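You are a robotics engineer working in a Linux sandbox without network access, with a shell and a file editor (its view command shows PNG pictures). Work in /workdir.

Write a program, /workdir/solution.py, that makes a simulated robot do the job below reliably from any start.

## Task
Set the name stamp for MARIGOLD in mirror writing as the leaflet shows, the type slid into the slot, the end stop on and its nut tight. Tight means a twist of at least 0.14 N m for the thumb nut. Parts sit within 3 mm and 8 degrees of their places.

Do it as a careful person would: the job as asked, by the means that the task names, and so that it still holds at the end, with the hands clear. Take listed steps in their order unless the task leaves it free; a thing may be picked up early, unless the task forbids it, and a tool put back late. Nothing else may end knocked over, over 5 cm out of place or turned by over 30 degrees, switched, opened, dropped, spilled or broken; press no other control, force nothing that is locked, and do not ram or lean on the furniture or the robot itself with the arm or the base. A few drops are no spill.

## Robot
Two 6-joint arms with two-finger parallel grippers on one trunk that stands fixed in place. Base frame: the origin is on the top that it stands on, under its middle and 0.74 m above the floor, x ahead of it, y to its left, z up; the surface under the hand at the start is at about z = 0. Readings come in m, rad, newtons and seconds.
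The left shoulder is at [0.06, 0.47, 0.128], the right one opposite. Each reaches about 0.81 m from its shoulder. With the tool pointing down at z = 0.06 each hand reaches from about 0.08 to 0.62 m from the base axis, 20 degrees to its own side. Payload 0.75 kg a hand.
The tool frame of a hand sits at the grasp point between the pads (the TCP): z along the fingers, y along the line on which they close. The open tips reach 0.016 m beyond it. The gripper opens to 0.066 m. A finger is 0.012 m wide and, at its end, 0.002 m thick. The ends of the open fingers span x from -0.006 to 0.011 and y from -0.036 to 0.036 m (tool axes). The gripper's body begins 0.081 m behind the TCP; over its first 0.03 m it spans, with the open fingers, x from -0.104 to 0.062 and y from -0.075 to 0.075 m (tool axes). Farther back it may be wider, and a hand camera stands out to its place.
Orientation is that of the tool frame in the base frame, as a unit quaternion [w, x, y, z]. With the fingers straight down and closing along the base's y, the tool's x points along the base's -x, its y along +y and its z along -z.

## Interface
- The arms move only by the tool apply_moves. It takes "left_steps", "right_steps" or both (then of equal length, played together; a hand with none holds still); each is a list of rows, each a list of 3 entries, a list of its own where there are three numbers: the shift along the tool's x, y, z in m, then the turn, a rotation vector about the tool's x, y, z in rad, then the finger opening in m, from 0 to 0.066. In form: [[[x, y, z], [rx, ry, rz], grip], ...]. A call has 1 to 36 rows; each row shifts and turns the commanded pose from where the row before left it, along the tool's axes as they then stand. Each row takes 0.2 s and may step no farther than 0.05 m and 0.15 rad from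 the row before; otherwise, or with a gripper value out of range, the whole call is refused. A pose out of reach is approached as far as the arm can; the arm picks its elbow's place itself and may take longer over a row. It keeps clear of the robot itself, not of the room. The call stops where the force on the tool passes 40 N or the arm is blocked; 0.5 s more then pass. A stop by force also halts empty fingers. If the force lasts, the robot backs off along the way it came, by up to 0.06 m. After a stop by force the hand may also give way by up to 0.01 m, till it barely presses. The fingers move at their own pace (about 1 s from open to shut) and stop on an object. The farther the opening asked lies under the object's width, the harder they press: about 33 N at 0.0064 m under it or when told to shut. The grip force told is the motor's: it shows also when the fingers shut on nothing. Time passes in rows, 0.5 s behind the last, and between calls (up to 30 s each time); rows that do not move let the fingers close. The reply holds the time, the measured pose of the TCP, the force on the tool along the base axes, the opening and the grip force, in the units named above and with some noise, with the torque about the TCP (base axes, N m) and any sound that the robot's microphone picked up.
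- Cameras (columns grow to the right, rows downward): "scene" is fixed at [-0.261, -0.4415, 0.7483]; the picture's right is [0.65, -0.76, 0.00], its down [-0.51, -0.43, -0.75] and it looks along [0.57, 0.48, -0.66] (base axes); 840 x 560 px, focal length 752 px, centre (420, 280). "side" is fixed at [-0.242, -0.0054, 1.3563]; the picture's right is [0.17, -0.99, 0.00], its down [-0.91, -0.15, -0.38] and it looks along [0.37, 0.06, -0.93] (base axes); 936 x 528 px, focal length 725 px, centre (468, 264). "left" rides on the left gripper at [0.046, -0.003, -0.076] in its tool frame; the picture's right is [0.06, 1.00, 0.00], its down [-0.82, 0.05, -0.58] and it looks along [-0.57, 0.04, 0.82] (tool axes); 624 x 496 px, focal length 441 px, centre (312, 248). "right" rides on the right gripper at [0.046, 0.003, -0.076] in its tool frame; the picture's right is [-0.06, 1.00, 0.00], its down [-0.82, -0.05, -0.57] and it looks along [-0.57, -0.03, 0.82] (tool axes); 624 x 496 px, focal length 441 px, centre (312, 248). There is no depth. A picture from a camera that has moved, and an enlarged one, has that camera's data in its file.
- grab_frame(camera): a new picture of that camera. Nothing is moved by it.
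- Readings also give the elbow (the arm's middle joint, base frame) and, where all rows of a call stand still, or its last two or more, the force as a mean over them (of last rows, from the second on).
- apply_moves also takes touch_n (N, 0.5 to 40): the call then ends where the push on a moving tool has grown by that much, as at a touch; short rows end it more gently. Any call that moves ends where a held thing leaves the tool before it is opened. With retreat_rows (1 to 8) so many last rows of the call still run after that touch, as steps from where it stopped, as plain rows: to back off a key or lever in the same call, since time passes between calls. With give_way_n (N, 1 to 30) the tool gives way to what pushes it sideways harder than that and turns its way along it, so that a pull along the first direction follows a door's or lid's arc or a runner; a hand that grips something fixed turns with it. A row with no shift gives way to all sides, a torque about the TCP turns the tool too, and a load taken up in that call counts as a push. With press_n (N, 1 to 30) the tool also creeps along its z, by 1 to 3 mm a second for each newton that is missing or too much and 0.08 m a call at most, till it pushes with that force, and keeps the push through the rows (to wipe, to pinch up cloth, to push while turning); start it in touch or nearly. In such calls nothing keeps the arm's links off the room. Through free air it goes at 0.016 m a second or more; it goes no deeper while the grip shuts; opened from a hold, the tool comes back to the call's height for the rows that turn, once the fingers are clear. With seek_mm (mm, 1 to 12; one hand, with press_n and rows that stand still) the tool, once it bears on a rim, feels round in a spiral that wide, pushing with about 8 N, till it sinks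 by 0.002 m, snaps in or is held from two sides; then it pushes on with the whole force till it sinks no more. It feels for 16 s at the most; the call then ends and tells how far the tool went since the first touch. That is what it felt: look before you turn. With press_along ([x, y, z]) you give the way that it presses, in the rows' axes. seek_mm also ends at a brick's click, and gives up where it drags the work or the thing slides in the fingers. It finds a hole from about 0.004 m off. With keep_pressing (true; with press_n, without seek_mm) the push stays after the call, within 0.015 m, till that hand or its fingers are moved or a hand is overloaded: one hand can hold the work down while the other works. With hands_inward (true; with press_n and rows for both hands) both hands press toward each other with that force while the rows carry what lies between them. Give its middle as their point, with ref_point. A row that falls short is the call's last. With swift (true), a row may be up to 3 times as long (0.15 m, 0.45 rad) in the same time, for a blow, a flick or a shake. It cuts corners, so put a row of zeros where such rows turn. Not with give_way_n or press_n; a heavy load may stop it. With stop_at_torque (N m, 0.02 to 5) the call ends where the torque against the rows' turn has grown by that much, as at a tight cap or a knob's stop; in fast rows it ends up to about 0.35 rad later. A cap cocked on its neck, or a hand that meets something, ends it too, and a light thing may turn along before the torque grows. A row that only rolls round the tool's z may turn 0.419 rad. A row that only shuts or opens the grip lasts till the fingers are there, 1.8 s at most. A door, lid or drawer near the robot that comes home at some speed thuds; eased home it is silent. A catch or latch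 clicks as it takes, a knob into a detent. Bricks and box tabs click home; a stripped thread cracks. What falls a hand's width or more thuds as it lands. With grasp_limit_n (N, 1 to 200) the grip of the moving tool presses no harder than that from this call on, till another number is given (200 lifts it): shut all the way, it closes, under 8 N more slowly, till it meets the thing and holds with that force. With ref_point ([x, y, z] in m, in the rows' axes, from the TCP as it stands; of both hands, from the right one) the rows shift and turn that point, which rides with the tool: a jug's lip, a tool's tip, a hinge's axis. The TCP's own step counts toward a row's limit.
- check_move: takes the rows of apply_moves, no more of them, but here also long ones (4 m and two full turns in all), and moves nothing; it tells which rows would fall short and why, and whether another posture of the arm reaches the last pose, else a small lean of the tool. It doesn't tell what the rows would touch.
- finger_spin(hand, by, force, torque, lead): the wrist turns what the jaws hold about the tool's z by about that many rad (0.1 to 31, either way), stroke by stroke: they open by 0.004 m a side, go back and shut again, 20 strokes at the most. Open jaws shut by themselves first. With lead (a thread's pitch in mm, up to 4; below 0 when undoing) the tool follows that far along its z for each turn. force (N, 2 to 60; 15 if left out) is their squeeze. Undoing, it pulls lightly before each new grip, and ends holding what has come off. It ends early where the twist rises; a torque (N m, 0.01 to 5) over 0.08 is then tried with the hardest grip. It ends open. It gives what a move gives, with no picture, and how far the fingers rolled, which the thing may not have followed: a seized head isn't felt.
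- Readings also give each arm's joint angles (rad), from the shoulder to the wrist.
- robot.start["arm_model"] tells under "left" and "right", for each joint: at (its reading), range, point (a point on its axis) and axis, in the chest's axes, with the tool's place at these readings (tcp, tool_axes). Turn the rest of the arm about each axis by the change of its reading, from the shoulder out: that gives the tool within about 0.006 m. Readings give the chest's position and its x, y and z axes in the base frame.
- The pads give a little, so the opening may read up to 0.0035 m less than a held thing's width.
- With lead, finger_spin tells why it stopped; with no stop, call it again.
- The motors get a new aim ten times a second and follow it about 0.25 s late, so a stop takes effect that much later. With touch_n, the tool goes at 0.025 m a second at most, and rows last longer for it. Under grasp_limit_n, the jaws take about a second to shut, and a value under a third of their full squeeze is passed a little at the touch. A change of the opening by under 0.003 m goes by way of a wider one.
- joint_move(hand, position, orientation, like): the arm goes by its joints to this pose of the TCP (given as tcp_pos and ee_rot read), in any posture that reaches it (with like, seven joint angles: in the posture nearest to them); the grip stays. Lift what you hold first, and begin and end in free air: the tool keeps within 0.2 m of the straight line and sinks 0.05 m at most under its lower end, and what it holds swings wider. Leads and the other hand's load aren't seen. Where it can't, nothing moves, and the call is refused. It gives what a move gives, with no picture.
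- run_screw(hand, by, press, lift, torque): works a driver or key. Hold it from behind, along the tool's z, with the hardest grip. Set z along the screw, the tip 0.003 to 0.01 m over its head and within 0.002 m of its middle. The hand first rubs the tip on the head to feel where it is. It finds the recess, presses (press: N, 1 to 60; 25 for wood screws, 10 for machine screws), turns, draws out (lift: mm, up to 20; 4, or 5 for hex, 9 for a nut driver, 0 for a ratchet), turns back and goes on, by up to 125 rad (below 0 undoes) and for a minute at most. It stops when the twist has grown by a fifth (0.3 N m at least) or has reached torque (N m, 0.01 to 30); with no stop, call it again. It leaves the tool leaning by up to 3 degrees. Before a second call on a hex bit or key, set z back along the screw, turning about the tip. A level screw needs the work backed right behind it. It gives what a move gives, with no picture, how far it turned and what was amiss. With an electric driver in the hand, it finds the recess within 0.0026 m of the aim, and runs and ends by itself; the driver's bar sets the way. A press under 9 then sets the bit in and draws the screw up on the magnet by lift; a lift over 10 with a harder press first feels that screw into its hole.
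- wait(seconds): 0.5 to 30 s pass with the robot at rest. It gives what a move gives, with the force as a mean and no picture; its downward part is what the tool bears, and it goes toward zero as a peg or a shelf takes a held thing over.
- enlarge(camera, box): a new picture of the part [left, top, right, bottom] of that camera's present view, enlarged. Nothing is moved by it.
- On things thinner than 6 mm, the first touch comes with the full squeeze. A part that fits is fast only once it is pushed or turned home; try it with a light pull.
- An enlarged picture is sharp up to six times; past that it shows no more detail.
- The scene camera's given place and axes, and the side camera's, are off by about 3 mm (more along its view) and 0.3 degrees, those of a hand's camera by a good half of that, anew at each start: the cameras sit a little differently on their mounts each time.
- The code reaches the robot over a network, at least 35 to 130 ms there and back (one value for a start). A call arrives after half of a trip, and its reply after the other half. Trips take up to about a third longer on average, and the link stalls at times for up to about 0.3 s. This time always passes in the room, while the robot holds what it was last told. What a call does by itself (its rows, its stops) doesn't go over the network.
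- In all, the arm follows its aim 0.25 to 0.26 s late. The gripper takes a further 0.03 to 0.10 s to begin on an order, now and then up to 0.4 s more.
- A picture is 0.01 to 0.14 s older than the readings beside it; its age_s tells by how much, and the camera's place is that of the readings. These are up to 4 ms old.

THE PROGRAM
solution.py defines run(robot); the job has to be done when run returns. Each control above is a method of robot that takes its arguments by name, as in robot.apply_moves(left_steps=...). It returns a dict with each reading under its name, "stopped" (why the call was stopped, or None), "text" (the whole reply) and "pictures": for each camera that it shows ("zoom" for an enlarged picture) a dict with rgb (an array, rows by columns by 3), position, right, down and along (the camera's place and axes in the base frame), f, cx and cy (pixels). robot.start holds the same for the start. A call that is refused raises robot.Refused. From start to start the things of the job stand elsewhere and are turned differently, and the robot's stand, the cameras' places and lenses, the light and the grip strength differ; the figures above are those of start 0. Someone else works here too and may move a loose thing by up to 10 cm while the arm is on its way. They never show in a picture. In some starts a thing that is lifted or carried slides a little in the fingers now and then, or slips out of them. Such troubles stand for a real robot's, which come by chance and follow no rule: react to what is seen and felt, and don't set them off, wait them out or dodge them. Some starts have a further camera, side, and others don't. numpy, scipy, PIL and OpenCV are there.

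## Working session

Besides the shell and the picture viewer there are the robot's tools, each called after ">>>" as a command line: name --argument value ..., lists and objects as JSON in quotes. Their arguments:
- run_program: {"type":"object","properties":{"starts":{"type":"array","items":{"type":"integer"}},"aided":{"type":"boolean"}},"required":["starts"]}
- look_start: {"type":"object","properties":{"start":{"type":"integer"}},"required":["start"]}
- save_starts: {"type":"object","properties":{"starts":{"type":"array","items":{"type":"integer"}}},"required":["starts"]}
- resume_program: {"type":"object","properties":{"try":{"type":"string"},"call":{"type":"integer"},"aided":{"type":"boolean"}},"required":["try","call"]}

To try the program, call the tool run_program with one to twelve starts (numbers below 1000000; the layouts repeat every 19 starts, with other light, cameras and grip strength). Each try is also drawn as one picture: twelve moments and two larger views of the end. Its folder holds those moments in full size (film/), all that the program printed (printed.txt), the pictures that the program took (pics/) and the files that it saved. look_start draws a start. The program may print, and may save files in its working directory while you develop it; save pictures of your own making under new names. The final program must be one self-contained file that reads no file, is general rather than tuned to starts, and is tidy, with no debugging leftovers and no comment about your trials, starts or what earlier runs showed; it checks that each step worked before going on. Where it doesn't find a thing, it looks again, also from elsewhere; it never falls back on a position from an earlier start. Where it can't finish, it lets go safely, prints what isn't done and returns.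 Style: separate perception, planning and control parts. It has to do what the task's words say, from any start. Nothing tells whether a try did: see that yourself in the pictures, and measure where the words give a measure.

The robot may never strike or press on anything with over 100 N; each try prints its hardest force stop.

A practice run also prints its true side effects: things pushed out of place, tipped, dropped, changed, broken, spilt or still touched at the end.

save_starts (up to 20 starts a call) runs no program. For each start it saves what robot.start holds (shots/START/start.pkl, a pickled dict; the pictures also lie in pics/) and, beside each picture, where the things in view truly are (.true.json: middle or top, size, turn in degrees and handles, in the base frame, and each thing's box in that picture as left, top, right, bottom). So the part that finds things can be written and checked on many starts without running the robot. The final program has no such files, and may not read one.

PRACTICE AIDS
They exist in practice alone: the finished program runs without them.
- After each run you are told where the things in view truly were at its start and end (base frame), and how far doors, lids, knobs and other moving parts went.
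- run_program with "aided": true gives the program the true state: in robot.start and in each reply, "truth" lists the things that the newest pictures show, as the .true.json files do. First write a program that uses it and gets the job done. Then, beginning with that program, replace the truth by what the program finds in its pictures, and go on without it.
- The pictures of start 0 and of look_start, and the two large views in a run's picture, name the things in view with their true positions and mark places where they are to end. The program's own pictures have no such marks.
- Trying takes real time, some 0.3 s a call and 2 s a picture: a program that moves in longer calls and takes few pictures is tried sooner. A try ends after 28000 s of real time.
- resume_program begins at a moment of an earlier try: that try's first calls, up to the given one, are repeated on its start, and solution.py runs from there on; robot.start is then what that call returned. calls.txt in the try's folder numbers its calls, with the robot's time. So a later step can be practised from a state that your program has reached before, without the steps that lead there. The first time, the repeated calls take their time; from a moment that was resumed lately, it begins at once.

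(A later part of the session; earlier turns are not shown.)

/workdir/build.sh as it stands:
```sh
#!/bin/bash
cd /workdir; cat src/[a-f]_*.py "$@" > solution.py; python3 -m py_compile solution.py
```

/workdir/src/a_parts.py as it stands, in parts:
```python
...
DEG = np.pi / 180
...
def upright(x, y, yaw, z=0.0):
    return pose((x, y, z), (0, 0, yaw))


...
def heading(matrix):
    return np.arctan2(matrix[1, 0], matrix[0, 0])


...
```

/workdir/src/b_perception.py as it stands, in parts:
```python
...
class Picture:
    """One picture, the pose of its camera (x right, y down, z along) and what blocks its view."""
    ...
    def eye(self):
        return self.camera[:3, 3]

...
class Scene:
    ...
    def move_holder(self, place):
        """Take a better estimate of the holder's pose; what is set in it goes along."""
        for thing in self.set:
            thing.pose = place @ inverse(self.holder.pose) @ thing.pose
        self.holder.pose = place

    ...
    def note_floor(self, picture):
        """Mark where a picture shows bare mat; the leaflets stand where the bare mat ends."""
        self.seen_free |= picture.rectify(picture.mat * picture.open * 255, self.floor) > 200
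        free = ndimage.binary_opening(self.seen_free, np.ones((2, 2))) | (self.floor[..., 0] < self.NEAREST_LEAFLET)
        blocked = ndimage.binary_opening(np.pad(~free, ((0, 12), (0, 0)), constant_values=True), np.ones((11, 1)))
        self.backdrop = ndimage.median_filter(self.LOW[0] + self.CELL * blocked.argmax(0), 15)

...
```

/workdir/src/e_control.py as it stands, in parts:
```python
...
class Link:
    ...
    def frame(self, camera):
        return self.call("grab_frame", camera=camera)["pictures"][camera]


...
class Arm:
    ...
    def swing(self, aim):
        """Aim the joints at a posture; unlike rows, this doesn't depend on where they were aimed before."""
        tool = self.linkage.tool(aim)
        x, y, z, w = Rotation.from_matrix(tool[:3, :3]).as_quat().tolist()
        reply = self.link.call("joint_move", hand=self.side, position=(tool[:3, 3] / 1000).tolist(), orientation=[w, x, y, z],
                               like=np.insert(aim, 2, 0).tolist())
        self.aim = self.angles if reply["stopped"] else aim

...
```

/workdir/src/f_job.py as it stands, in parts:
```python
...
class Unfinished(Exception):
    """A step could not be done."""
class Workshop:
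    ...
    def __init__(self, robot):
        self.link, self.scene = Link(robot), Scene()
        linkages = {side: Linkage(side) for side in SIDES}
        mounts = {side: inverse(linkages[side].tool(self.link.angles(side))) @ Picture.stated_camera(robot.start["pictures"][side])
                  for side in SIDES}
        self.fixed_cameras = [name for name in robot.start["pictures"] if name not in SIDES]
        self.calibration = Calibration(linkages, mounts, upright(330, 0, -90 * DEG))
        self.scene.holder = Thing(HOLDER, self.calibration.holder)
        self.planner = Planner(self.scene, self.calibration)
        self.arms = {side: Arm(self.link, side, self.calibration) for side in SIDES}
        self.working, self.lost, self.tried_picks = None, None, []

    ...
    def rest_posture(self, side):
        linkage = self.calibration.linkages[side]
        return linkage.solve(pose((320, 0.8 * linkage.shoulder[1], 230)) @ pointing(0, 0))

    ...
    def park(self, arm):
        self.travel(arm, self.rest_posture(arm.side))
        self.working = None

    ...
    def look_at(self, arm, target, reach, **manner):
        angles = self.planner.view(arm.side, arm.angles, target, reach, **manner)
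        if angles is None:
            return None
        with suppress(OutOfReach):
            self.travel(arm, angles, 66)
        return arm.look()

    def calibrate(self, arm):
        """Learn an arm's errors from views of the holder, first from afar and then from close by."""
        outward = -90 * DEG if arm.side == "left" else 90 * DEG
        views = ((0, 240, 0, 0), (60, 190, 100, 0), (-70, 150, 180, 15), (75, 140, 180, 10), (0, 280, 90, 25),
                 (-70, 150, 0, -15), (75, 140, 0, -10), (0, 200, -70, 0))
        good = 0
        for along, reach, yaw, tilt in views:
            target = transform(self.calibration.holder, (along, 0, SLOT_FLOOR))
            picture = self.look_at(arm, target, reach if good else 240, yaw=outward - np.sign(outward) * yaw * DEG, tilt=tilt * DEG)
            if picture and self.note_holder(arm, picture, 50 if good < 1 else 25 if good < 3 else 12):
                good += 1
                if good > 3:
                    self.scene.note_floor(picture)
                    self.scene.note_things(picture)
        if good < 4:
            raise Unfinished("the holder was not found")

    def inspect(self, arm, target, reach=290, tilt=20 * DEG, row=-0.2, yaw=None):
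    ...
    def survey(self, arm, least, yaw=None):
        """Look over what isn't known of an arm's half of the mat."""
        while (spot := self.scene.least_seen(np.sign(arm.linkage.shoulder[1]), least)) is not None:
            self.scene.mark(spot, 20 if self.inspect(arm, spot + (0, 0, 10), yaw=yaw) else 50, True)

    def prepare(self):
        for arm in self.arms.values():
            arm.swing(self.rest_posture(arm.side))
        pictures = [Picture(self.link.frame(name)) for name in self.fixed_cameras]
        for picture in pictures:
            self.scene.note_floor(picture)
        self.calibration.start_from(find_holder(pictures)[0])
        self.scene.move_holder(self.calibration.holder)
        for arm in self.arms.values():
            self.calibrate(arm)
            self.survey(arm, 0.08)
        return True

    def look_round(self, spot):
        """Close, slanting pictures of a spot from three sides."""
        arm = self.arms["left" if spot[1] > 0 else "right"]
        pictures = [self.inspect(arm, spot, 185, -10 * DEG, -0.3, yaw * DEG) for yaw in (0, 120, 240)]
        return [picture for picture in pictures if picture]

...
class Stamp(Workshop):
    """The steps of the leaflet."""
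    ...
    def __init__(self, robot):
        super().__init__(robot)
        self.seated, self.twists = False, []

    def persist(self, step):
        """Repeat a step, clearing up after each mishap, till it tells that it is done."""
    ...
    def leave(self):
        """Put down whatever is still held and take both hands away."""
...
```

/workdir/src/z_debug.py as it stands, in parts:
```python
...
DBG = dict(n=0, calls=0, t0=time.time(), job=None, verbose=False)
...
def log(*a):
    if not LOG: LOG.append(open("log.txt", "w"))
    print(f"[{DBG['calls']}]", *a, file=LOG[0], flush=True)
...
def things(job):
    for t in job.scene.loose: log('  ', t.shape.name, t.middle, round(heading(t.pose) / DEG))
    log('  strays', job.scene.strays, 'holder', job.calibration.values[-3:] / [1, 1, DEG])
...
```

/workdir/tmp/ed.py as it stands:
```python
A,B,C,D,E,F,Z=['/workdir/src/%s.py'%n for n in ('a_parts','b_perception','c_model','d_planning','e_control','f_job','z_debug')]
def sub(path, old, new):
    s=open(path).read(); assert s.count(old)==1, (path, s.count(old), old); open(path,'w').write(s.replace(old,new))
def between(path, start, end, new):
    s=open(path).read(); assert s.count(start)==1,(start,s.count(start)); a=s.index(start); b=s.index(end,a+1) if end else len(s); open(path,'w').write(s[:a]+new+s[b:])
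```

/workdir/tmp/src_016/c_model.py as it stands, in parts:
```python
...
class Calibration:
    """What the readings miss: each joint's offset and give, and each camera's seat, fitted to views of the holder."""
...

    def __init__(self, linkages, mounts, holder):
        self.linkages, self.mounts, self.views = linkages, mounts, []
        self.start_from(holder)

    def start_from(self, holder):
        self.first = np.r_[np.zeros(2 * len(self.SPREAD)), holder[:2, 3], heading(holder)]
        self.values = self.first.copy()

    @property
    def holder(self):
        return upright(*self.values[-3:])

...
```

>>> resume_program --try "runs/024_start117" --call 495

```text
start 117: the program ran to its end; ended at 1042 s after 166 calls; force stops 2, the hardest at 43 N; side effects: none; picture: runs/025_start117/film.png
truly, at the start (base frame, m): blank spacer middle [0.134, 0.039, 0.011], turned 20.0 degrees; letter d type middle [0.144, -0.228, 0.013], turned 176.0 degrees; letter l type middle [0.232, 0.146, 0.013], turned 150.0 degrees; letter o type middle [0.256, -0.166, 0.013], turned 14.0 degrees; letter g type middle [0.223, -0.048, 0.013], turned -173.0 degrees; letter i type middle [0.081, -0.101, 0.013], turned -11.0 degrees; letter r type middle [0.246, 0.03, 0.013], turned -26.0 degrees; letter a type middle [0.193, -0.114, 0.013], turned 117.0 degrees; letter m type middle [0.131, 0.124, 0.013], turned -131.0 degrees; blank spacer middle [0.393, 0.094, 0.011], turned 49.0 degrees; end stop middle [0.144, 0.306, 0.01], turned -155.0 degrees; thumb nut middle [0.292, 0.258, 0.007], turned -77.0 degrees; type holder middle [0.335, 0.02, 0.021], turned -90.0 degrees; pattern card middle [0.511, -0.137, 0.076], turned -99.0 degrees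; letter n type middle [0.39, -0.24, 0.013], turned -94.0 degrees; letter e type middle [0.39, 0.28, 0.013], turned -87.0 degrees
truly, at the end (base frame, m): blank spacer middle [0.335, 0.124, 0.031], turned 90.0 degrees; letter d type middle [0.335, 0.11, 0.033], turned -90.0 degrees; letter l type middle [0.335, 0.094, 0.033], turned -90.0 degrees; letter o type middle [0.335, 0.078, 0.033], turned 90.0 degrees; letter g type middle [0.335, 0.059, 0.033], turned -90.0 degrees; letter i type middle [0.335, 0.045, 0.033], turned -90.0 degrees; letter r type middle [0.335, 0.032, 0.033], turned -90.0 degrees; letter a type middle [0.335, 0.015, 0.033], turned -90.0 degrees; letter m type middle [0.335, -0.005, 0.033], turned -90.0 degrees; blank spacer middle [0.335, -0.021, 0.031], turned -90.0 degrees; end stop middle [0.335, -0.063, 0.029], turned -91.0 degrees; thumb nut middle [0.335, -0.083, 0.032], turned 119.0 degrees; buckle middle [0.225, -0.448, 0.016], turned -90.0 degrees; letter e type middle [0.39, 0.28, 0.013], turned -87.0 degrees; leaflet middle [0.537, 0.359, 0.133], turned -94.0 degrees; knurled nut middle [0.43, -0.45, 0.005], turned -90.0 degrees
tight [np.float64(0.19551096956617414), np.float64(0.1825520227019657), np.float64(0.21966554555863416), np.float64(0.23489086626672956)]
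```

```bash
cd /workdir; cut -c1-170 runs/025_start117/log.txt | grep -v "roll 0.04" | tail -40;  grep -E 'roll 0.04' runs/025_start117/log.txt | awk '{printf "%s/%s ", $5, $7}'
```

```text
[495] STEP tighten_nut
[495]   take thumb nut at [297.9 255.4   0. ] 0 left tilt 0 x [-1.  0.]  open 44 cost 0.0 goal [190.   0.]
[498]       take p001 thumb nut 0.82 1.00 [-0.3  0.5  1.3] [-0. -0. -0.]
[500]       grip p002 thumb nut 0.87 1.00 [-0.5  0.6  0.5] [ 0. -0.  0.]
[502]       grip p003 thumb nut 0.86 1.00 [-0.1 -0.1 -0.1] [0.  0.1 0. ]
[505]   put down [190.   0.   0.] 90
[513]   take thumb nut at [190.   0.   0.] 90 right tilt 0 x [-1.  0.]  open 44 cost 0.0 goal [0. 0.]
[518]       take p006 thumb nut 0.88 1.00 [-0.1  0.2  1.2] [-0.  0.  0.]
[520]       grip p007 thumb nut 0.91 1.00 [ 0.3 -0.4  0.4] [-0.  0. -0.]
[522]       grip p008 thumb nut 0.90 1.00 [-0.2  0.1 -0.1] [-0.1  0.   0. ]
[532]     lowered [-0.4  0.6 -1. ] [-0.2  0.3 -0.2]
[534]       roll 5.69 twist 0.05 op 18.8 grip 20.4
[537]       regrip_nut p013 thumb nut 0.86 1.00 [ 0.4  0.3 -2.2] [-0.4  0.1 -0. ]
[540]     nut at 29.8 tips [ 0.3 -0.1  5.9]
[541]       roll 5.70 twist 0.07 op 18.8 grip 20.0
[544]       regrip_nut p014 thumb nut 0.86 1.00 [ 0.4  0.1 -1.1] [-0.3  0.2 -0. ]
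[548]     nut at 28.6 tips [ 0.6 -1.3  4.7]
[549]       roll 5.70 twist 0.03 op 18.9 grip 20.2
[552]       regrip_nut p015 thumb nut 0.85 1.00 [ 0.4  0.1 -0.9] [-0.2  0.2 -0. ]
[553]     nut at 27.7 tips [-0.2 -0.6  4.1]
[554]       roll 5.70 twist 0.01 op 19.1 grip 19.6
[557]       regrip_nut p016 thumb nut 0.84 1.00 [ 0.5  0.2 -0.7] [-0.2  0.2 -0. ]
[558]     nut at 27.0 tips [-0.3 -0.7  4.8]
[559]       roll 5.70 twist 0.08 op 19.2 grip 19.9
[562]       regrip_nut p017 thumb nut 0.87 1.00 [ 0.4  0.  -1. ] [-0.2  0.2 -0. ]
[563]     nut at 26.0 tips [ 0.3 -1.1  4.9]
[564]       roll 5.70 twist -0.03 op 19.0 grip 20.2
[567]       regrip_nut p018 thumb nut 0.88 1.00 [ 0.6  0.4 -0.4] [-0.2  0.3 -0. ]
[568]     nut at 25.6 tips [ 0.2 -1.1  4.9]
[569] STOPPED apply_moves stopped in row 16 (right hand): the torque grew by the amount asked; the commanded pose is now the measured one
[570] MISHAP in send stopped in row 16 (right hand): the torque grew by the amount asked; the commanded pose is now the measured one
[573]       regrip_nut p019 thumb nut 0.89 0.91 [ 0.4  0.5 -0.8] [-0.1  0.1  0. ]
[576]     nut at 24.9 tips [ 0.2 -0.6  5.7]
[594]       regrip_nut p020 thumb nut 0.88 1.00 [0.6 0.5 0.3] [-0.2  0.1  0. ]
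[596]     nut at 25.1 tips [0.1 0.4 5.8]
[614]       regrip_nut p021 thumb nut 0.81 1.00 [ 0.6  0.3 -0.3] [-0.1  0.2 -0. ]
[617]     nut at 24.8 tips [ 0.4 -1.1  6.1]
[635]       regrip_nut p022 thumb nut 0.88 1.00 [0.6 0.5 0.3] [-0.2  0.1 -0. ]
[640]       settle by regrip_nut from [ 1.9 -0.1 -1.3] [ 0.7 -0.3 -0. ] n=5 to [ 0.3 -0.2 -1.3] [ 0.6 -0.  -0.5]
[641]     nut at 25.1 tips [-0.1 -0.7  6.6]
0.14/19.2 0.12/19.2 0.05/19.1 0.14/19.1 0.01/18.9 0.03/18.9 0.00/18.9 0.13/18.8 0.18/18.8 0.14/18.8 0.23/18.9 0.16/19.0 0.14/19.1 0.21/19.1 0.10/19.2 0.16/19.1 0.12/19.2 0.10/19.1 0.07/19.1 0.05/19.0 0.03/18.8 0.06/18.8 0.05/18.8 0.10/18.8 0.16/18.8 0.13/18.8 0.18/18.9 0.18/18.9 0.19/19.0 0.14/19.1 0.12/19.1 0.14/19.1 0.12/19.1 0.13/19.1 0.07/19.0 0.03/18.9 0.04/18.9 0.09/18.8 0.13/18.8 0.17/18.8 0.23/18.8 0.21/18.9 0.22/19.0 0.19/19.1 0.15/19.1 0.10/19.1 0.17/19.1 0.06/19.1 0.15/19.1 0.10/19.1 0.11/19.0 -0.00/18.9 0.09/18.8 0.15/18.8 0.18/18.8 0.22/18.8 0.25/18.9 0.19/19.0 0.20/19.0 0.17/19.1 
```

View /workdir/runs/025_start117/film.png

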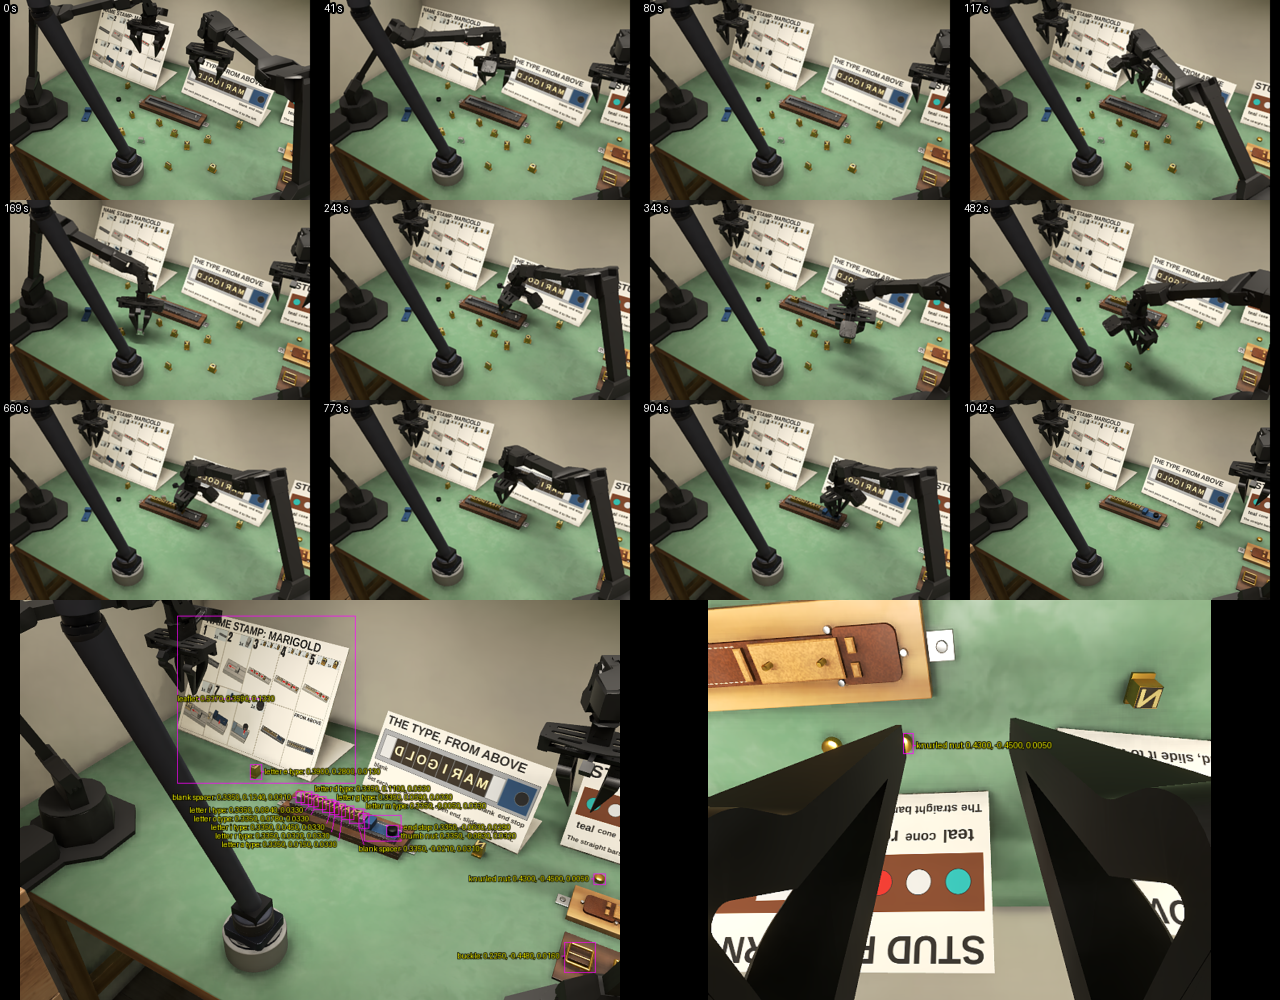

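```bash
cd /workdir; sed -n 1,310p src/b_perception.py
```

```text
# ======================================================================================
# Perception
# ======================================================================================

Fit = namedtuple("Fit", "shape pose score seen information")
DIRECTIONS = 12


def belief(shifts, degrees, frame=np.eye(4)):
    """How firmly a pose is expected, from its spread along and about the axes of a frame."""
    axes = np.kron(np.eye(2), frame[:3, :3])
    return axes @ np.diag(1 / np.square(np.r_[shifts, np.multiply(degrees, DEG)])) @ axes.T


ON_TABLE = belief((10, 10, 0.3), (0.1, 0.1, 15))


class Picture:
    """One picture, the pose of its camera (x right, y down, z along) and what blocks its view."""

    def __init__(self, data, camera=None):
        self.rgb, self.focal = np.asarray(data["rgb"]), data["f"]
        self.centre = np.array([data["cx"], data["cy"]]) - 0.5
        self.size = np.array(self.rgb.shape[1::-1])
        self.camera = self.stated_camera(data) if camera is None else camera
        self.open = np.ones(self.rgb.shape[:2], np.uint8)
        self._edge_maps = {}

    @staticmethod
    def stated_camera(data):
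        axes = Rotation.from_matrix(np.array([data["right"], data["down"], data["along"]]).T)
        return pose(1000 * np.array(data["position"]), axes.as_rotvec())

    @property
    def eye(self):
        return self.camera[:3, 3]

    def project(self, points):
        local = (points - self.eye) @ self.camera[:3, :3]
        return local[..., :2] / np.maximum(local[..., 2:], 1) * self.focal + self.centre

    def ray(self, pixels):
        flat = (np.asarray(pixels) - self.centre) / self.focal
        rays = np.concatenate([flat, np.ones_like(flat[..., :1])], -1) @ self.camera[:3, :3].T
        return rays / np.linalg.norm(rays, axis=-1, keepdims=True)

    def on_plane(self, pixel, height):
        ray = self.ray(pixel)
        return self.eye + ray * (height - self.eye[2]) / min(ray[2], -0.05)

    def resolution(self, points):
        """Pixels per millimetre at the points."""
        return self.focal / np.maximum((points - self.eye) @ self.camera[:3, 2], 1)

    def paint(self, mask, corners, value, margin=0):
        """Fill the outline of a convex body into a mask."""
        pixels = np.clip(self.project(corners), -20000, 20000).round().astype(np.int32)
        hull = cv2.convexHull(pixels)
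        cv2.fillConvexPoly(mask, hull, value)
        if margin:
            cv2.polylines(mask, [hull], True, value, 2 * margin)

    def erase(self, mask, shape, place, margin):
        for corners in transform(place, shape.corners).reshape(-1, 8, 3):
            self.paint(mask, corners, 0, margin)

    def without(self, things):
        """A copy in which the edges that known things account for are blocked out."""
        rest = copy(self)
        edges = np.zeros_like(self.open)
        for thing in things:
            _, pixels, normals = visible_edges(self, thing.shape, thing.pose)
            half = normals[:, ::-1] * (1, -1) * 0.5 * thing.shape.spacing * self.resolution(thing.middle)
            cv2.polylines(edges, list(np.clip(np.stack([pixels - half, pixels + half], 1), -999, 9999).round().astype(np.int32)), False, 1, 3)
        rest.open, rest._edge_maps = self.open * (1 - edges), {}
        return rest

    def shows(self, pixels, border=3):
        inside = ((pixels >= border) & (pixels < self.size - 1 - border)).all(-1)
        index = np.clip(pixels, 0, self.size - 1).astype(int)
        return inside & (self.open[index[..., 1], index[..., 0]] > 0)

    def rectify(self, image, grid):
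        pixels = self.project(grid).astype(np.float32)
        return cv2.remap(image, pixels[..., 0], pixels[..., 1], cv2.INTER_LINEAR)

    @cached_property
    def tone(self):
        return cv2.GaussianBlur(np.log(self.rgb.astype(np.float32) + 25), (0, 0), 0.6)

    @cached_property
    def colour(self):
        """Redness, blueness and lightness of each pixel on a log scale, relative to the green mat."""
        red, green, blue = cv2.split(np.log(cv2.GaussianBlur(self.rgb.astype(np.float32), (0, 0), 0.8) + 6))
        planes = np.dstack([red - green, blue - green, green])
        greenish = (planes[..., 0] + planes[..., 1] < -0.25) & (planes[..., 0] < 0.05) & (self.open > 0)
        return planes - (np.median(planes[greenish][::7], axis=0) if greenish.any() else np.float32([-0.3, -0.3, 4.9]))

    @cached_property
    def mat(self):
        red, blue, light = cv2.split(self.colour)
        return ((np.hypot(red, 0.8 * blue) < 0.15) & (light > -1.3)).astype(np.uint8)

    @cached_property
    def brass(self):
        red, blue, _ = cv2.split(self.colour)
        return ((red - blue > 0.4) & (blue < 0.05) & (red > 0.1)).astype(np.uint8)

    def coloured_like(self, shape, region):
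        """The share of a region that has a shape's colour: the stop is blue, the nut black, a blank grey and a letter brass."""
        red, blue, light = self.colour[region > 0].T
        brass = self.brass[region > 0] > 0
        like = {STOP: blue > red + 0.05, NUT: (light < -0.5) & ~brass, BLANK: (light > -0.8) & ~brass}.get(shape, brass)
        return like.sum() / max(1, like.size)

    def silhouette(self, shape, place):
        outside = np.ones_like(self.open)
        self.erase(outside, shape, place, 0)
        return cv2.erode(1 - outside, disc(2)) * self.open

    def edge_maps(self, shrink):
        """For each of twelve directions, how much like an edge across it each pixel of the shrunk picture is."""
        if shrink not in self._edge_maps:
            small = cv2.resize(self.tone, None, fx=1 / shrink, fy=1 / shrink, interpolation=cv2.INTER_AREA)
            gx, gy = cv2.Sobel(small, cv2.CV_32F, 1, 0) / 8, cv2.Sobel(small, cv2.CV_32F, 0, 1) / 8
            xx, xy, yy = (gx * gx).sum(2), (gx * gy).sum(2), (gy * gy).sum(2)
            total = xx + yy + 1e-9
            strength = np.sqrt(total) / (np.sqrt(total) + 0.05)
            strength *= cv2.resize(self.open, small.shape[1::-1], interpolation=cv2.INTER_NEAREST)
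            maps = []
            for angle in np.arange(DIRECTIONS) * np.pi / DIRECTIONS:
                c, s = float(np.cos(angle)), float(np.sin(angle))
                share = np.square(np.square((c * c * xx + 2 * c * s * xy + s * s * yy) / total))
                maps.append(cv2.GaussianBlur(share * strength, (0, 0), 0.8))
            self._edge_maps[shrink] = np.array(maps)
        return self._edge_maps[shrink]


def visible_edges(picture, shape, place, others=(), stride=1):
    """Edge points of a placed shape that nothing hides: in space, in the picture, and their normals there."""
    local, tangents = shape.points[::stride], shape.tangents[::stride]
    free = ~shape.hides(local, transform(inverse(place), picture.eye))
    points = transform(place, local)
    if points[:, 2].min() < 3:
        points[:, 2] = np.maximum(points[:, 2], points[:, 2].min() + MAT)
    for other in others:
        back = inverse(other.pose)
        free &= ~other.shape.hides(transform(back, points), transform(back, picture.eye), other.margin)
    points = points[free]
    pixels = picture.project(points)
    along = picture.project(points + 0.1 * tangents[free] @ place[:3, :3].T) - pixels
    along /= np.linalg.norm(along, axis=1, keepdims=True) + 1e-12
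    return points, pixels, along[:, ::-1] * (1, -1)


def search(picture, shape, guesses, reach, grain, others=(), keep=3):
    """Slide each guessed pose over the picture by up to reach (mm) and return those that lie best on its edges."""
    scale = picture.resolution(transform(guesses[0], shape.middle))
    shrink = int(np.clip(round(scale * grain), 1, 4))
    span = int(np.ceil(reach * scale / shrink))
    maps = picture.edge_maps(shrink)
    found = []
    for guess in guesses:
        points, pixels, normals = visible_edges(picture, shape, guess, others, 1 + len(shape.points) // 250)
        cells = np.round((pixels + 0.5) / shrink - 0.5).astype(int)
        near = ((cells > -span) & (cells < np.array(maps.shape[:0:-1]) + span)).all(1)
        if near.sum() < 10:
            continue
        cells, normals = cells[near], normals[near]
        low, high = cells.min(0) - span, cells.max(0) + span + 1
        part = maps[:, max(low[1], 0):high[1], max(low[0], 0):high[0]]
        before = np.maximum(-low, 0)
        after = high - low - before - part.shape[:0:-1]
        part = np.pad(part, ((0, 0), (before[1], after[1]), (before[0], after[0])))
        windows = np.lib.stride_tricks.sliding_window_view(part, (2 * span + 1, 2 * span + 1), (1, 2))
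        bins = np.round(np.arctan2(normals[:, 1], normals[:, 0]) / np.pi * DIRECTIONS).astype(int) % DIRECTIONS
        cells -= low + span
        votes = windows[bins, cells[:, 1], cells[:, 0]].sum(0) / len(points)
        row, column = np.unravel_index(votes.argmax(), votes.shape)
        middle = np.clip(pixels[near], 0, picture.size).mean(0)
        swing = np.cross(picture.ray(middle), picture.ray(middle + shrink * np.array([column - span, row - span])))
        found.append((votes.max(), pose(picture.eye, swing) @ pose(-picture.eye) @ guess, guess))
    found.sort(key=lambda entry: -entry[0])
    return [(start, guess) for _, start, guess in found[:keep]]


def edge_offsets(picture, pixels, normals, blur):
    """How far along its normal each point is from an edge in the picture, and how sure that is."""
    steps = np.arange(-np.ceil(2.5 * blur) - 2, np.ceil(2.5 * blur) + 2.5)
    profile = 0
    for side in (-1.5, 0, 1.5):
        probes = (pixels + side * normals[:, ::-1] * (1, -1))[:, None] + steps[:, None] * normals[:, None]
        probes = probes.astype(np.float32)
        profile = profile + cv2.remap(picture.tone, probes[..., 0], probes[..., 1], cv2.INTER_LINEAR,
                                      borderMode=cv2.BORDER_REPLICATE)
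    slope = np.linalg.norm(profile[:, 2:] - profile[:, :-2], axis=2) / 3
    left, middle, right = slope[:, :-2], slope[:, 1:-1], slope[:, 2:]
    peak = (middle > left) & (middle >= right)
    offsets = steps[2:-2] + np.where(peak, 0.5 * (left - right) / np.where(peak, left - 2 * middle + right, 1), 0)
    weights = peak * middle ** 2 / (middle ** 2 + 0.08 ** 2) * np.exp(-0.5 * (offsets / blur) ** 2)
    total = weights.sum(1)
    return (weights * offsets).sum(1) / (total + 1e-9), np.minimum(total, 1)


def refine(picture, shape, start, expected, prior, others=(), blurs=(4, 3, 2.5, 2, 1.5, 1.5, 1.2, 1.2, 1.2)):
    """Pull a pose onto the picture's edges, while the prior holds it near the expected pose."""
    place = start
    for blur in blurs:
        points, pixels, normals = visible_edges(picture, shape, place, others)
        shown = picture.shows(pixels)
        if shown.sum() < 12:
            return Fit(shape, place, 0.0, 0.0, np.zeros((6, 6)))
        points, pixels, normals = points[shown], pixels[shown], normals[shown]
        offsets, weights = edge_offsets(picture, pixels, normals, blur)
        inward = -(normals * (pixels - picture.centre)).sum(1) / picture.focal
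        pull = np.c_[normals, inward] @ picture.camera[:3, :3].T * picture.resolution(points)[:, None]
        jacobian = np.c_[pull, np.cross(points - place[:3, 3], pull)]
        weighted = jacobian.T * weights / 4
        information = weighted @ jacobian
        step = np.linalg.solve(information + prior, 1.4 * weighted @ offsets + prior @ difference(expected, place))
        place = displaced(place, step)
    return Fit(shape, place, weights.mean(), shown.mean(), information)


def locate(picture, shape, guesses, reach, prior, others=(), grain=0.7, keep=3):
    """The best fit of a shape within reach of the guessed poses."""
    starts = [(guesses[0], guesses[0])] + search(picture, shape, guesses, reach, grain, others, keep)
    return best_fit(refine(picture, shape, start, guess, prior, others) for start, guess in starts)


def best_fit(fits):
    return max(fits, key=lambda fit: fit.score * fit.seen ** 0.3)


def find_held(picture, shape, tool, seat, lifted, others):
    """Fit a held thing. Before it is lifted its height is known; after that it stays, unless it has clearly sunk or swung."""
    before, level = tool @ seat, about_z(heading(tool @ about_z(np.pi / 2)) - np.pi / 2)

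    def fitted(shift, spread):
        return refine(picture, shape, pose(level[:3, :3] @ shift) @ before, before, belief(spread, (1.5, 0.25, 1.5), level), others)

    if lifted:
        options = [(fitted((0, 0, 0), (0.2, 1, 0.2)), 0)] + [(fitted((0, 0, -z), (0.2, 1, 3)), 0.05) for z in (0, 2, 4, 6, 8)]
    else:
        options = [(fitted((x, 0, 0), (1.5, 1, 0.5)), 0) for x in (-2, 0, 2)]
    pivot = tool @ pose((3, 0, 10))
    for limit, step in ((12, 3), (120, 6)):
        guesses = [pivot @ about_y(pitch * DEG) @ inverse(pivot) @ before for pitch in sorted(range(-limit, limit + 1, step), key=abs)]
        fit = locate(picture, shape, guesses, 7, belief((3, 1.5, 3), (1.5, 3, 1.5), tool), others, 0.4, keep=4)
        options.append((fit, 0.1 + min(0.18, 0.009 * distance(difference(fit.pose, before)[3:], 0) / DEG)))
    return max(options, key=lambda option: (option[0].score - option[1]) * min(1, 3 * option[0].seen) ** 0.3)[0]


def turned(place, angles):
    return [displaced(place, np.array([0, 0, 0, 0, 0, angle])) for angle in angles]


def plane_grid(low, high, step, height):
    x, y = np.meshgrid(np.arange(low[0], high[0], step), np.arange(low[1], high[1], step), indexing="ij")
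    return np.dstack([x, y, np.full_like(x, height, float)])


class LetterReader:
    """Tells the letters and their turn by correlating the picture, seen from straight above, with their faces."""

    HALF, STEP = 13, 6 * DEG

    def __init__(self):
        self.entries, faces, masks = [], [], []
        side = 2 * self.HALF + 1
        for letter, (width, outlines) in LETTERS.items():
            for yaw in np.arange(0, TYPE[letter].symmetry - 1e-6, self.STEP):
                spin = about_z(yaw)[:2, :2]
                frame = [(x * (width / 2 - 0.7), y * (BODY - 0.3)) for x, y in ((1, 1), (1, -1), (-1, -1), (-1, 1))]
                layers = []
                for polygons in (outlines, [frame]):
                    fine = np.zeros((4 * side, 4 * side), np.uint8)
                    cv2.fillPoly(fine, [np.int32(((np.array(p) @ spin.T)[:, ::-1] * 4 + 2 * side - 0.5) * 16 + 0.5)
                                        for p in polygons], 255, shift=4)
                    layers.append(cv2.resize(fine, (side, side), interpolation=cv2.INTER_AREA).astype(np.float32))
                mask = (layers[1] > 127).ravel()
                face = cv2.GaussianBlur(layers[0], (0, 0), 0.6).ravel()
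                face = (face - face[mask].mean()) * mask
                self.entries.append((letter, yaw))
                faces.append(face / np.linalg.norm(face))
                masks.append(mask)
        self.faces, self.masks = np.float32(faces).T, np.float32(masks).T

    def read(self, picture, region):
        """Likely letters in a region of the picture, as (likeness, shape, pose), the best first."""
        rows, columns = np.nonzero(region)
        spots = np.array([picture.on_plane(pixel, LETTER_TOP)
                          for pixel in cv2.convexHull(np.c_[columns, rows].astype(np.int32))[:, 0]])
        low, high = spots.min(0)[:2] - self.HALF, spots.max(0)[:2] + self.HALF + 1
        if (high - low).max() > 250:
            return []
        grid = plane_grid(low, high, 1.0, LETTER_TOP)
        light = picture.rgb[..., :2].mean(2, dtype=np.float32)
        light = cv2.GaussianBlur(light, (0, 0), max(0.3, 0.35 * picture.resolution(spots[0])))
        inner = np.s_[self.HALF:-self.HALF, self.HALF:-self.HALF]
        inside = picture.rectify(region, grid)[inner] > 0
        if not inside.any():
            return []
        patches = np.lib.stride_tricks.sliding_window_view(picture.rectify(light, grid), (2 * self.HALF + 1,) * 2)
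        patches = patches[inside].reshape(inside.sum(), -1)
        count = self.masks.sum(0)
        spread = np.square(patches) @ self.masks - np.square(patches @ self.masks) / count
        likeness = patches @ self.faces / np.sqrt(np.maximum(spread, 0) + 60 * count)
        spots, best, values = grid[inner][inside], likeness.argmax(1), likeness.max(1)
```

```bash
cd /workdir; sed -n 310,610p src/b_perception.py
```

```text
        spots, best, values = grid[inner][inside], likeness.argmax(1), likeness.max(1)
        found = []
        while values.max() > 0.7:
            index = values.argmax()
            letter, yaw = self.entries[best[index]]
            found.append((values[index], TYPE[letter], upright(*spots[index, :2], yaw)))
            values[distance(spots, spots[index]) < 3] = 0
        return found


def read_closely(picture, fit, others):
    """The letter, and its turn, that fits best where a standing piece has been fitted in a close picture."""
    rivals = [(shape, fit.pose @ about_z(turn)) for shape in TYPE.values() for turn in np.arange(0, 6, np.pi) if turn < shape.symmetry]
    best = best_fit(refine(picture, shape, start, start, ON_TABLE, others, (2, 1.5, 1.2, 1.2)) for shape, start in rivals)
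    return best if best.score > fit.score + 0.015 else fit


def blobs(mask, smallest):
    count, labels, stats, centres = cv2.connectedComponentsWithStats(mask)
    return [((labels == k).astype(np.uint8), centres[k]) for k in range(1, count) if stats[k, cv2.CC_STAT_AREA] >= smallest]


def disc(radius):
    return cv2.getStructuringElement(cv2.MORPH_ELLIPSE, (2 * max(1, int(radius)) + 1,) * 2)


def overlap(fit, others):
    """How deep a fitted thing would stand inside others."""
    points = transform(fit.pose, fit.shape.points)
    return max(-other.gap(points).min() for other in others)


def find_things(picture, reader, known, on_floor):
    """Fits of the loose things that stand in a picture, and the places of blobs that fit no standing thing."""
    rest = (1 - picture.mat) * picture.open
    for thing in known:
        picture.erase(rest, thing.shape, thing.pose, 3)
    coarse = np.stack(np.meshgrid(np.arange(2, picture.size[0], 4), np.arange(2, picture.size[1], 4)), -1)
    rays = picture.ray(coarse)
    spots = picture.eye + rays * (LETTER_TOP - picture.eye[2]) / np.minimum(rays[..., 2:], -0.05)
    usable = on_floor(spots) & (picture.resolution(spots) * np.sqrt(np.maximum(-rays[..., 2], 0)) > 0.85)
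    rest *= cv2.resize(usable.astype(np.uint8), tuple(picture.size), interpolation=cv2.INTER_NEAREST)
    fits = []
    for region, centre in blobs(cv2.morphologyEx(rest, cv2.MORPH_CLOSE, disc(2)), 120):
        if (region & picture.brass).sum() < 25:
            continue
        for likeness, shape, guess in reader.read(picture, region)[:12]:
            if all(distance(guess[:2, 3], fit.pose[:2, 3]) > 13 for fit in fits):
                fit = refine(picture, shape, guess, guess, ON_TABLE, known, (2, 1.5, 1.5, 1.2, 1.2, 1.2))
                face = picture.project(transform(fit.pose, shape.points[shape.points[:, 2] > LETTER_FACE]))
                if fit.score > 0.7 and fit.score + likeness > 1.58 and fit.seen > 0.7 and picture.shows(face).all():
                    fits.append(fit)
    for fit in fits:
        picture.erase(rest, fit.shape, fit.pose, 2 + int(picture.resolution(fit.pose[:3, 3])))
    strays = []
    for region, centre in blobs(cv2.morphologyEx(rest, cv2.MORPH_OPEN, disc(1)), 80):
        spot = picture.on_plane(centre, 10)
        area = region.sum() / picture.resolution(spot) ** 2
        if not 70 < area < 4000:
            continue
        shapes = [shape for shape, sized in ((STOP, area > 500), (BLANK, area < 1300), (NUT, area < 1300))
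                  if sized and picture.coloured_like(shape, region) > 0.6]
        tried = [locate(picture, shape, turned(upright(*spot[:2], 0), np.arange(0, shape.symmetry - 1e-6, 9 * DEG)),
                        12 if shape is STOP else 9, ON_TABLE, known) for shape in shapes]
        best = max(tried, key=lambda fit: fit.score, default=None)
        if best and best.score > 0.72 and best.seen > 0.75 and overlap(best, known) < 3:
            fits.append(best)
        elif area > 200:
            strays.append(spot)
    return fits, strays


def rested(shape, place, eye, supports):
    """The pose moved along the line of sight to where the shape first meets the table or one of the supports."""
    middle, outline = transform(place, shape.middle), transform(place, shape.points[::3])
    sight = (middle - eye) / (eye[2] - middle[2])
    lowest = transform(place, shape.corners)[:, 2].min()
    for depth in np.arange(lowest - 50, lowest, 1.0):
        if min(thing.gap(outline + depth * sight).min() for thing in supports) < -1.5:
            return pose((depth - 2) * sight) @ place
    return pose(lowest * sight) @ place


def hole_shows(picture, place):
    """Evidence for (above 0) or against a hole in the underside of a nut with this pose; the nut's top is closed."""
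    eye = transform(inverse(place), picture.eye)
    if eye[2] > -0.3 * np.linalg.norm(eye):
        return 0.0
    rings = transform(place, [[(x, y, 0) for x, y in ring(radius, radius)] for radius in (1.5, 5.5)])
    hole, face = np.median(picture.rectify(picture.colour, rings)[..., 2], axis=1)
    return face - hole - 0.15


def agreement(pictures, shape, place, supports, lean):
    """Fit a resting shape near a pose in several pictures: how well it does in them all, and the pose they agree on."""
    prior = belief((3, 3, 1), (lean, lean, 3))
    fits = [locate(picture, shape, [place], 5, prior, supports, 0.5, keep=1) for picture in pictures]
    fits = [fit for fit in fits if fit.seen > 0.5]
    if len(fits) < 2:
        return 0.0, place
    steps = np.array([difference(fit.pose, place) for fit in fits])
    place = displaced(place, steps.mean(0))
    spread = steps.std(0)
    merit = np.mean([fit.score for fit in fits]) - 0.03 * max(0, np.linalg.norm(spread[:3]) - 2) - 0.01 * np.linalg.norm(spread[3:]) / DEG
    merit -= max(0, 0.6 - np.mean([picture.coloured_like(shape, picture.silhouette(shape, place)) for picture in pictures]))
    if shape is NUT:
        place = max(place, place @ pose((0, 0, NUT_TOP), (np.pi, 0, 0)), key=lambda way: sum(hole_shows(view, way) for view in pictures))
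    return merit, rested(shape, place, transform(place, shape.middle) + (0, 0, 300), supports)


def find_fallen(pictures, shape, spot, reach, known, supports, leaning):
    """Poses near a spot in which a shape lies flat, or else leans, in all the pictures; as (merit, pose), the best first."""
    if leaning:
        turns = [pose(turn=turn) for turn in Rotation.random(5000, random_state=1).as_rotvec()]
    else:
        turns = [about_z(yaw) @ rest for rest in shape.rests for yaw in np.arange(0, 360, 10) * DEG]
    guesses = [pose(spot) @ turn @ pose(-shape.middle) for turn in turns]
    lean, found = 5 if leaning else 0.4, []
    for picture in pictures:
        for start, guess in search(picture.without(known), shape, guesses, reach, 0.9, keep=10 if leaning else 6):
            place = rested(shape, displaced(guess, np.r_[difference(start, guess)[:3], 0, 0, 0]), picture.eye, supports)
            place = locate(picture, shape, [place], 3, belief((3, 3, 1), (2 * lean, 2 * lean, 8)), supports, keep=1).pose
            if all(distance(place[:3, 3], other[:3, 3]) > 3 or distance(difference(place, other)[3:], 0) > 8 * DEG for _, other in found):
                found.append(agreement(pictures, shape, place, supports, lean))
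    best = sorted(found, key=lambda entry: -entry[0])[:6]
    return sorted((agreement(pictures, shape, place, supports, lean) for _, place in best), key=lambda entry: -entry[0])


def find_holder(pictures):
    """Rough poses of the holder, the likeliest first: a wooden frame with mat all round it."""
    step, low, high = 4.0, (60, -420), (620, 420)
    grid = plane_grid(low, high, step, 14)
    wood, mat = 0, 0
    for picture in pictures:
        red, blue, _ = cv2.split(picture.colour)
        wood = wood + picture.rectify(np.float32((red > 0.45) & (np.abs(blue) < 0.45) & (picture.open > 0)), grid)
        mat = mat + picture.rectify(np.float32(picture.mat * picture.open), grid)
    offsets = plane_grid((-45 * step, -45 * step), (45.5 * step, 45.5 * step), step, 0)
    found = []
    for yaw in np.arange(-130, -49, 4) * DEG:
        x, y, _ = np.abs(transform(about_z(-yaw), offsets)).transpose(2, 0, 1)
        inside = (x < HOLDER.boxes[0, 1, 0]) & (y < HOLDER.high[1])
        frame = inside & ((x > 118) | (y > 22))
        around = (x < 160) & (y < 62) & ~inside
        score = (cv2.filter2D(wood, -1, np.float32(frame - 0.5 * around)) + cv2.filter2D(mat, -1, np.float32(0.3 * around - inside)))
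        score[(np.abs(grid[..., 1]) > 260) | (grid[..., 0] < 160) | (grid[..., 0] > 480)] = -np.inf
        index = np.unravel_index(score.argmax(), score.shape)
        found.append((score.max(), upright(*grid[index][:2], yaw)))
    return [place for _, place in sorted(found, key=lambda entry: -entry[0])]


class Thing:
    """A thing whose place is known."""

    def __init__(self, shape, place, margin=0.0):
        self.shape, self.pose, self.margin = shape, place, margin

    @property
    def middle(self):
        return transform(self.pose, self.shape.middle)

    @property
    def standing(self):
        """Whether it stands upright on the mat."""
        return self.pose[2, 2] > 0.97 and self.pose[2, 3] < 6

    def gap(self, points):
        return self.shape.gap(transform(inverse(self.pose), points))


class Scene:
    """What the pictures have told so far: the holder, the parts in it, the loose things and the free floor."""

    CELL, LOW, HIGH = 5.0, (-80, -480), (640, 540)
    NEAREST_LEAFLET, LEAFLET_LEAN = 380.0, 0.32
    TRUNK, STANDS = 30.0, ((0, 0, 50), (60, 470, 105), (60, -470, 105))

    def __init__(self):
        self.reader = LetterReader()
        self.holder, self.set, self.loose, self.strays = None, [], [], []
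        self.floor = plane_grid(self.LOW, self.HIGH, self.CELL, 0)
        self.seen_free = np.zeros(self.floor.shape[:2], bool)
        self.seen_close = np.zeros(self.floor.shape[:2], bool)
        self.backdrop = np.full(self.floor.shape[1], self.NEAREST_LEAFLET)

    @property
    def fixed(self):
        return [self.holder] + self.set

    def move_holder(self, place):
        """Take a better estimate of the holder's pose; what is set in it goes along."""
        for thing in self.set:
            thing.pose = place @ inverse(self.holder.pose) @ thing.pose
        self.holder.pose = place

    def all_of(self, shape):
        return [thing for thing in self.loose if thing.shape is shape]

    def lacks(self, shape):
        """Whether fewer things of a shape are known than the job needs."""
        return sum(thing.shape is shape for thing in self.set + self.loose) < (ROW + [STOP, NUT]).count(shape)

    def backdrop_at(self, y):
        return np.interp(y, self.floor[0, :, 1], self.backdrop)

    def on_floor(self, points, margin=0.0):
        """Whether loose parts may lie at these points."""
        x, y = points[..., 0], points[..., 1]
        free = (x > self.LOW[0] + margin) & (x < np.maximum(self.backdrop_at(y), 480) + 45 - margin) & (np.abs(y - 30) < 480)
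        for stand_x, stand_y, radius in self.STANDS:
            free &= np.hypot(x - stand_x, y - stand_y) > radius + margin
        return free

    def in_work_area(self, points):
        x, y = points[..., 0], points[..., 1]
        near = (x > 0) & (x < np.clip(self.backdrop_at(y), 450, 505)) & (np.abs(y - self.holder.pose[1, 3]) < 400)
        return near & self.on_floor(points, 10)

    def mark(self, spot, radius, seen):
        self.seen_close[distance(self.floor[..., :2], spot[:2]) < radius] = seen

    def least_seen(self, sign, least):
        """The middle of the widest patch on one side that no close picture has shown, unless it is under the least share."""
        unseen = self.in_work_area(self.floor) & ~self.seen_close
        share = ndimage.uniform_filter(unseen.astype(float), 25) * (unseen & (sign * self.floor[..., 1] >= 0))
        return self.floor.reshape(-1, 3)[share.argmax()] if share.max() > least else None

    def suspects(self, spot, radius):
        """Places, with how far round them, where something may lie that isn't known; the nearest to a spot first."""
        places = [(stray, 22) for stray in self.strays if self.in_work_area(stray)]
        places += [(transform(self.holder.pose, (along, 0, 30)), 48) for along in (-110, -55, 0, 55, 110)]
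        places = [place for place in places if distance(place[0][:2], spot[:2]) < radius + place[1]]
        return sorted(places, key=lambda place: distance(place[0][:2], spot[:2]) + 4 * place[1])

    def note_floor(self, picture):
        """Mark where a picture shows bare mat; the leaflets stand where the bare mat ends."""
        self.seen_free |= picture.rectify(picture.mat * picture.open * 255, self.floor) > 200
        free = ndimage.binary_opening(self.seen_free, np.ones((2, 2))) | (self.floor[..., 0] < self.NEAREST_LEAFLET)
        blocked = ndimage.binary_opening(np.pad(~free, ((0, 12), (0, 0)), constant_values=True), np.ones((11, 1)))
        self.backdrop = ndimage.median_filter(self.LOW[0] + self.CELL * blocked.argmax(0), 15)

    def note_things(self, picture):
        """Bring the loose things up to date with a picture."""
        fits, strays = find_things(picture, self.reader, self.fixed, self.on_floor)
        self.loose = [thing for thing in self.loose if not self.is_gone(picture, thing)]
        self.strays = [spot for spot in self.strays if not self.shows_bare(picture, spot)]
        for fit in sorted(fits, key=lambda entry: entry.score):
            found = Thing(fit.shape, fit.pose)
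            if all(thing.standing or distance(thing.middle, found.middle) > 14 for thing in self.loose):
                self.loose = [thing for thing in self.loose if distance(thing.middle, found.middle) > 14] + [found]
        for spot in strays:
            self.strays = [other for other in self.strays if distance(other, spot) > 20] + [spot]
        self.strays = [spot for spot in self.strays if all(thing.gap(spot[None])[0] > 12 for thing in self.loose)]
        self.seen_close |= self.well_shown(picture, self.floor + (0, 0, 13))

    def note_fallen(self, pictures, shape, spot, reach, leaning):
        """Look in pictures of one spot for a shape that may lie any way up; true where it is there."""
        letters = [thing for thing in self.loose if thing.shape in TYPE.values() and thing.shape is not shape]
        for merit, place in find_fallen(pictures, shape, spot, reach, self.fixed + letters, self.fixed, leaning):
            found = Thing(shape, place)
            rivals = [thing for thing in self.loose if distance(thing.middle, found.middle) < 10
                      or max(overlap(found, [thing]), overlap(thing, [found])) > 2.5]
            if merit < (0.63 if shape in (STOP, NUT) else 0.72) or overlap(found, self.fixed) > 3:
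                continue
            if all(thing.shape is shape or agreement(pictures, thing.shape, thing.pose, self.fixed, 0.4)[0] < merit for thing in rivals):
                self.loose = [thing for thing in self.loose if thing not in rivals] + [found]
                return True
        return False

    def is_gone(self, picture, thing):
        if self.shows_bare(picture, thing.middle):
            return True
        if not thing.standing or not self.well_shown(picture, thing.middle[None, None])[0, 0]:
            return False
        others = [other for other in self.fixed + self.loose if other is not thing]
        return locate(picture, thing.shape, [thing.pose], 6, ON_TABLE, others).score < 0.55

    @staticmethod
    def well_shown(picture, points):
        """Whether a part at each of the points would be wholly in the picture and large enough to tell."""
        room = cv2.distanceTransform(np.pad(picture.open, 1), cv2.DIST_L2, 3)[1:-1, 1:-1]
        scale = picture.resolution(points)
        steep = (picture.eye[2] - points[..., 2]) / distance(points, picture.eye)
        ahead = (points - picture.eye) @ picture.camera[:3, 2] > 30
        return ahead & (picture.rectify(room, points) > 22 * scale) & (scale * np.sqrt(np.maximum(steep, 0)) > 1.1) & (steep > 0.6)

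    @staticmethod
    def shows_bare(picture, point):
        pixels = picture.project(point + np.array(list(product((-5, 0, 5), (-5, 0, 5), (0,)))))
        if not picture.shows(pixels).all():
            return False
        return picture.mat[pixels[:, 1].astype(int), pixels[:, 0].astype(int)].all()
```

```bash
cd /workdir/tmp; cat > e8.py <<'EOF'
from ed import *
sub(B, '"""Rough poses of the holder, the likeliest first: a wooden frame with mat all round it."""', '"""The rough pose of the holder: a wooden frame with mat all round it."""')
sub(B, 'return [place for _, place in sorted(found, key=lambda entry: -entry[0])]', 'return max(found, key=lambda entry: entry[0])[1]')
sub(C, '''    def __init__(self, linkages, mounts, holder):
        self.linkages, self.mounts, self.views = linkages, mounts, []
        self.start_from(holder)

    def start_from(self, holder):
        self.first = np.r_[np.zeros(2 * len(self.SPREAD)), holder[:2, 3], heading(holder)]
        self.values = self.first.copy()
''', '''    def __init__(self, linkages, mounts):
        self.linkages, self.mounts = linkages, mounts
        self.start_from(np.eye(4))

    def start_from(self, holder):
        """Forget all views and begin with a rough pose of the holder."""
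        self.first = np.r_[np.zeros(2 * len(self.SPREAD)), holder[:2, 3], heading(holder)]
        self.values, self.views = self.first.copy(), []
''')
sub(F, 'Calibration(linkages, mounts, upright(330, 0, -90 * DEG))', 'Calibration(linkages, mounts)')
sub(F, 'self.working, self.lost, self.tried_picks = None, None, []', 'self.working, self.lost, self.tried_picks, self.overviews = None, None, [], []')
sub(F, '"""Learn an arm\'s errors from views of the holder, first from afar and then from close by."""', '"""Learn an arm\'s errors from views of the holder, from afar and then from close by; true if it showed in enough."""')
sub(F, '''        if good < 4:
            raise Unfinished("the holder was not found")
''', '''        return good >= 4
''')
between(F, '    def prepare(self):', '    def look_round(self, spot):', '''    def overlook(self):
        """Add a picture of the mat from high above by each hand, from another side each time."""
        for arm in self.arms.values():
            middle = (300, 0.2 * arm.linkage.shoulder[1], 0)
            if picture := self.look_at(arm, middle, 400, yaw=len(self.overviews) * 50 * DEG):
                self.overviews.append(picture)
        self.park(self.working)

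    def prepare(self):
        """Find the holder, learn the arms' errors on it and look over the mat; false where the holder isn't seen."""
        for arm in self.arms.values():
            arm.swing(self.rest_posture(arm.side))
        pictures = [Picture(self.link.frame(name)) for name in self.fixed_cameras]
        for picture in pictures:
            self.scene.note_floor(picture)
        self.calibration.start_from(find_holder(pictures + self.overviews))
        self.scene.move_holder(self.calibration.holder)
        for arm in self.arms.values():
            if not self.calibrate(arm):
                self.overlook()
                return False
            self.survey(arm, 0.08)
        return True

''')
EOF
python3 e8.py; cd ..; cat > src/x13.py <<'EOF'
_fh0 = find_holder
def find_holder(pictures):
    hands = [p for p in pictures if hasattr(p, 'tag')]
    if not hands:
        log('fixed cameras say', _fh0(pictures)[:3, 3]); return upright(200, -180, -70 * DEG)
    r = _fh0(hands); log('hands say', r[:3, 3], heading(r) / DEG, 'all', _fh0(pictures)[:3, 3]); return r
def run(robot):
    job = Stamp(robot); DBG['verbose'] = True
    job.persist(job.prepare); things(job); job.leave()
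EOF
./build.sh src/z_debug.py src/x13.py
```

```text
(no output)
```

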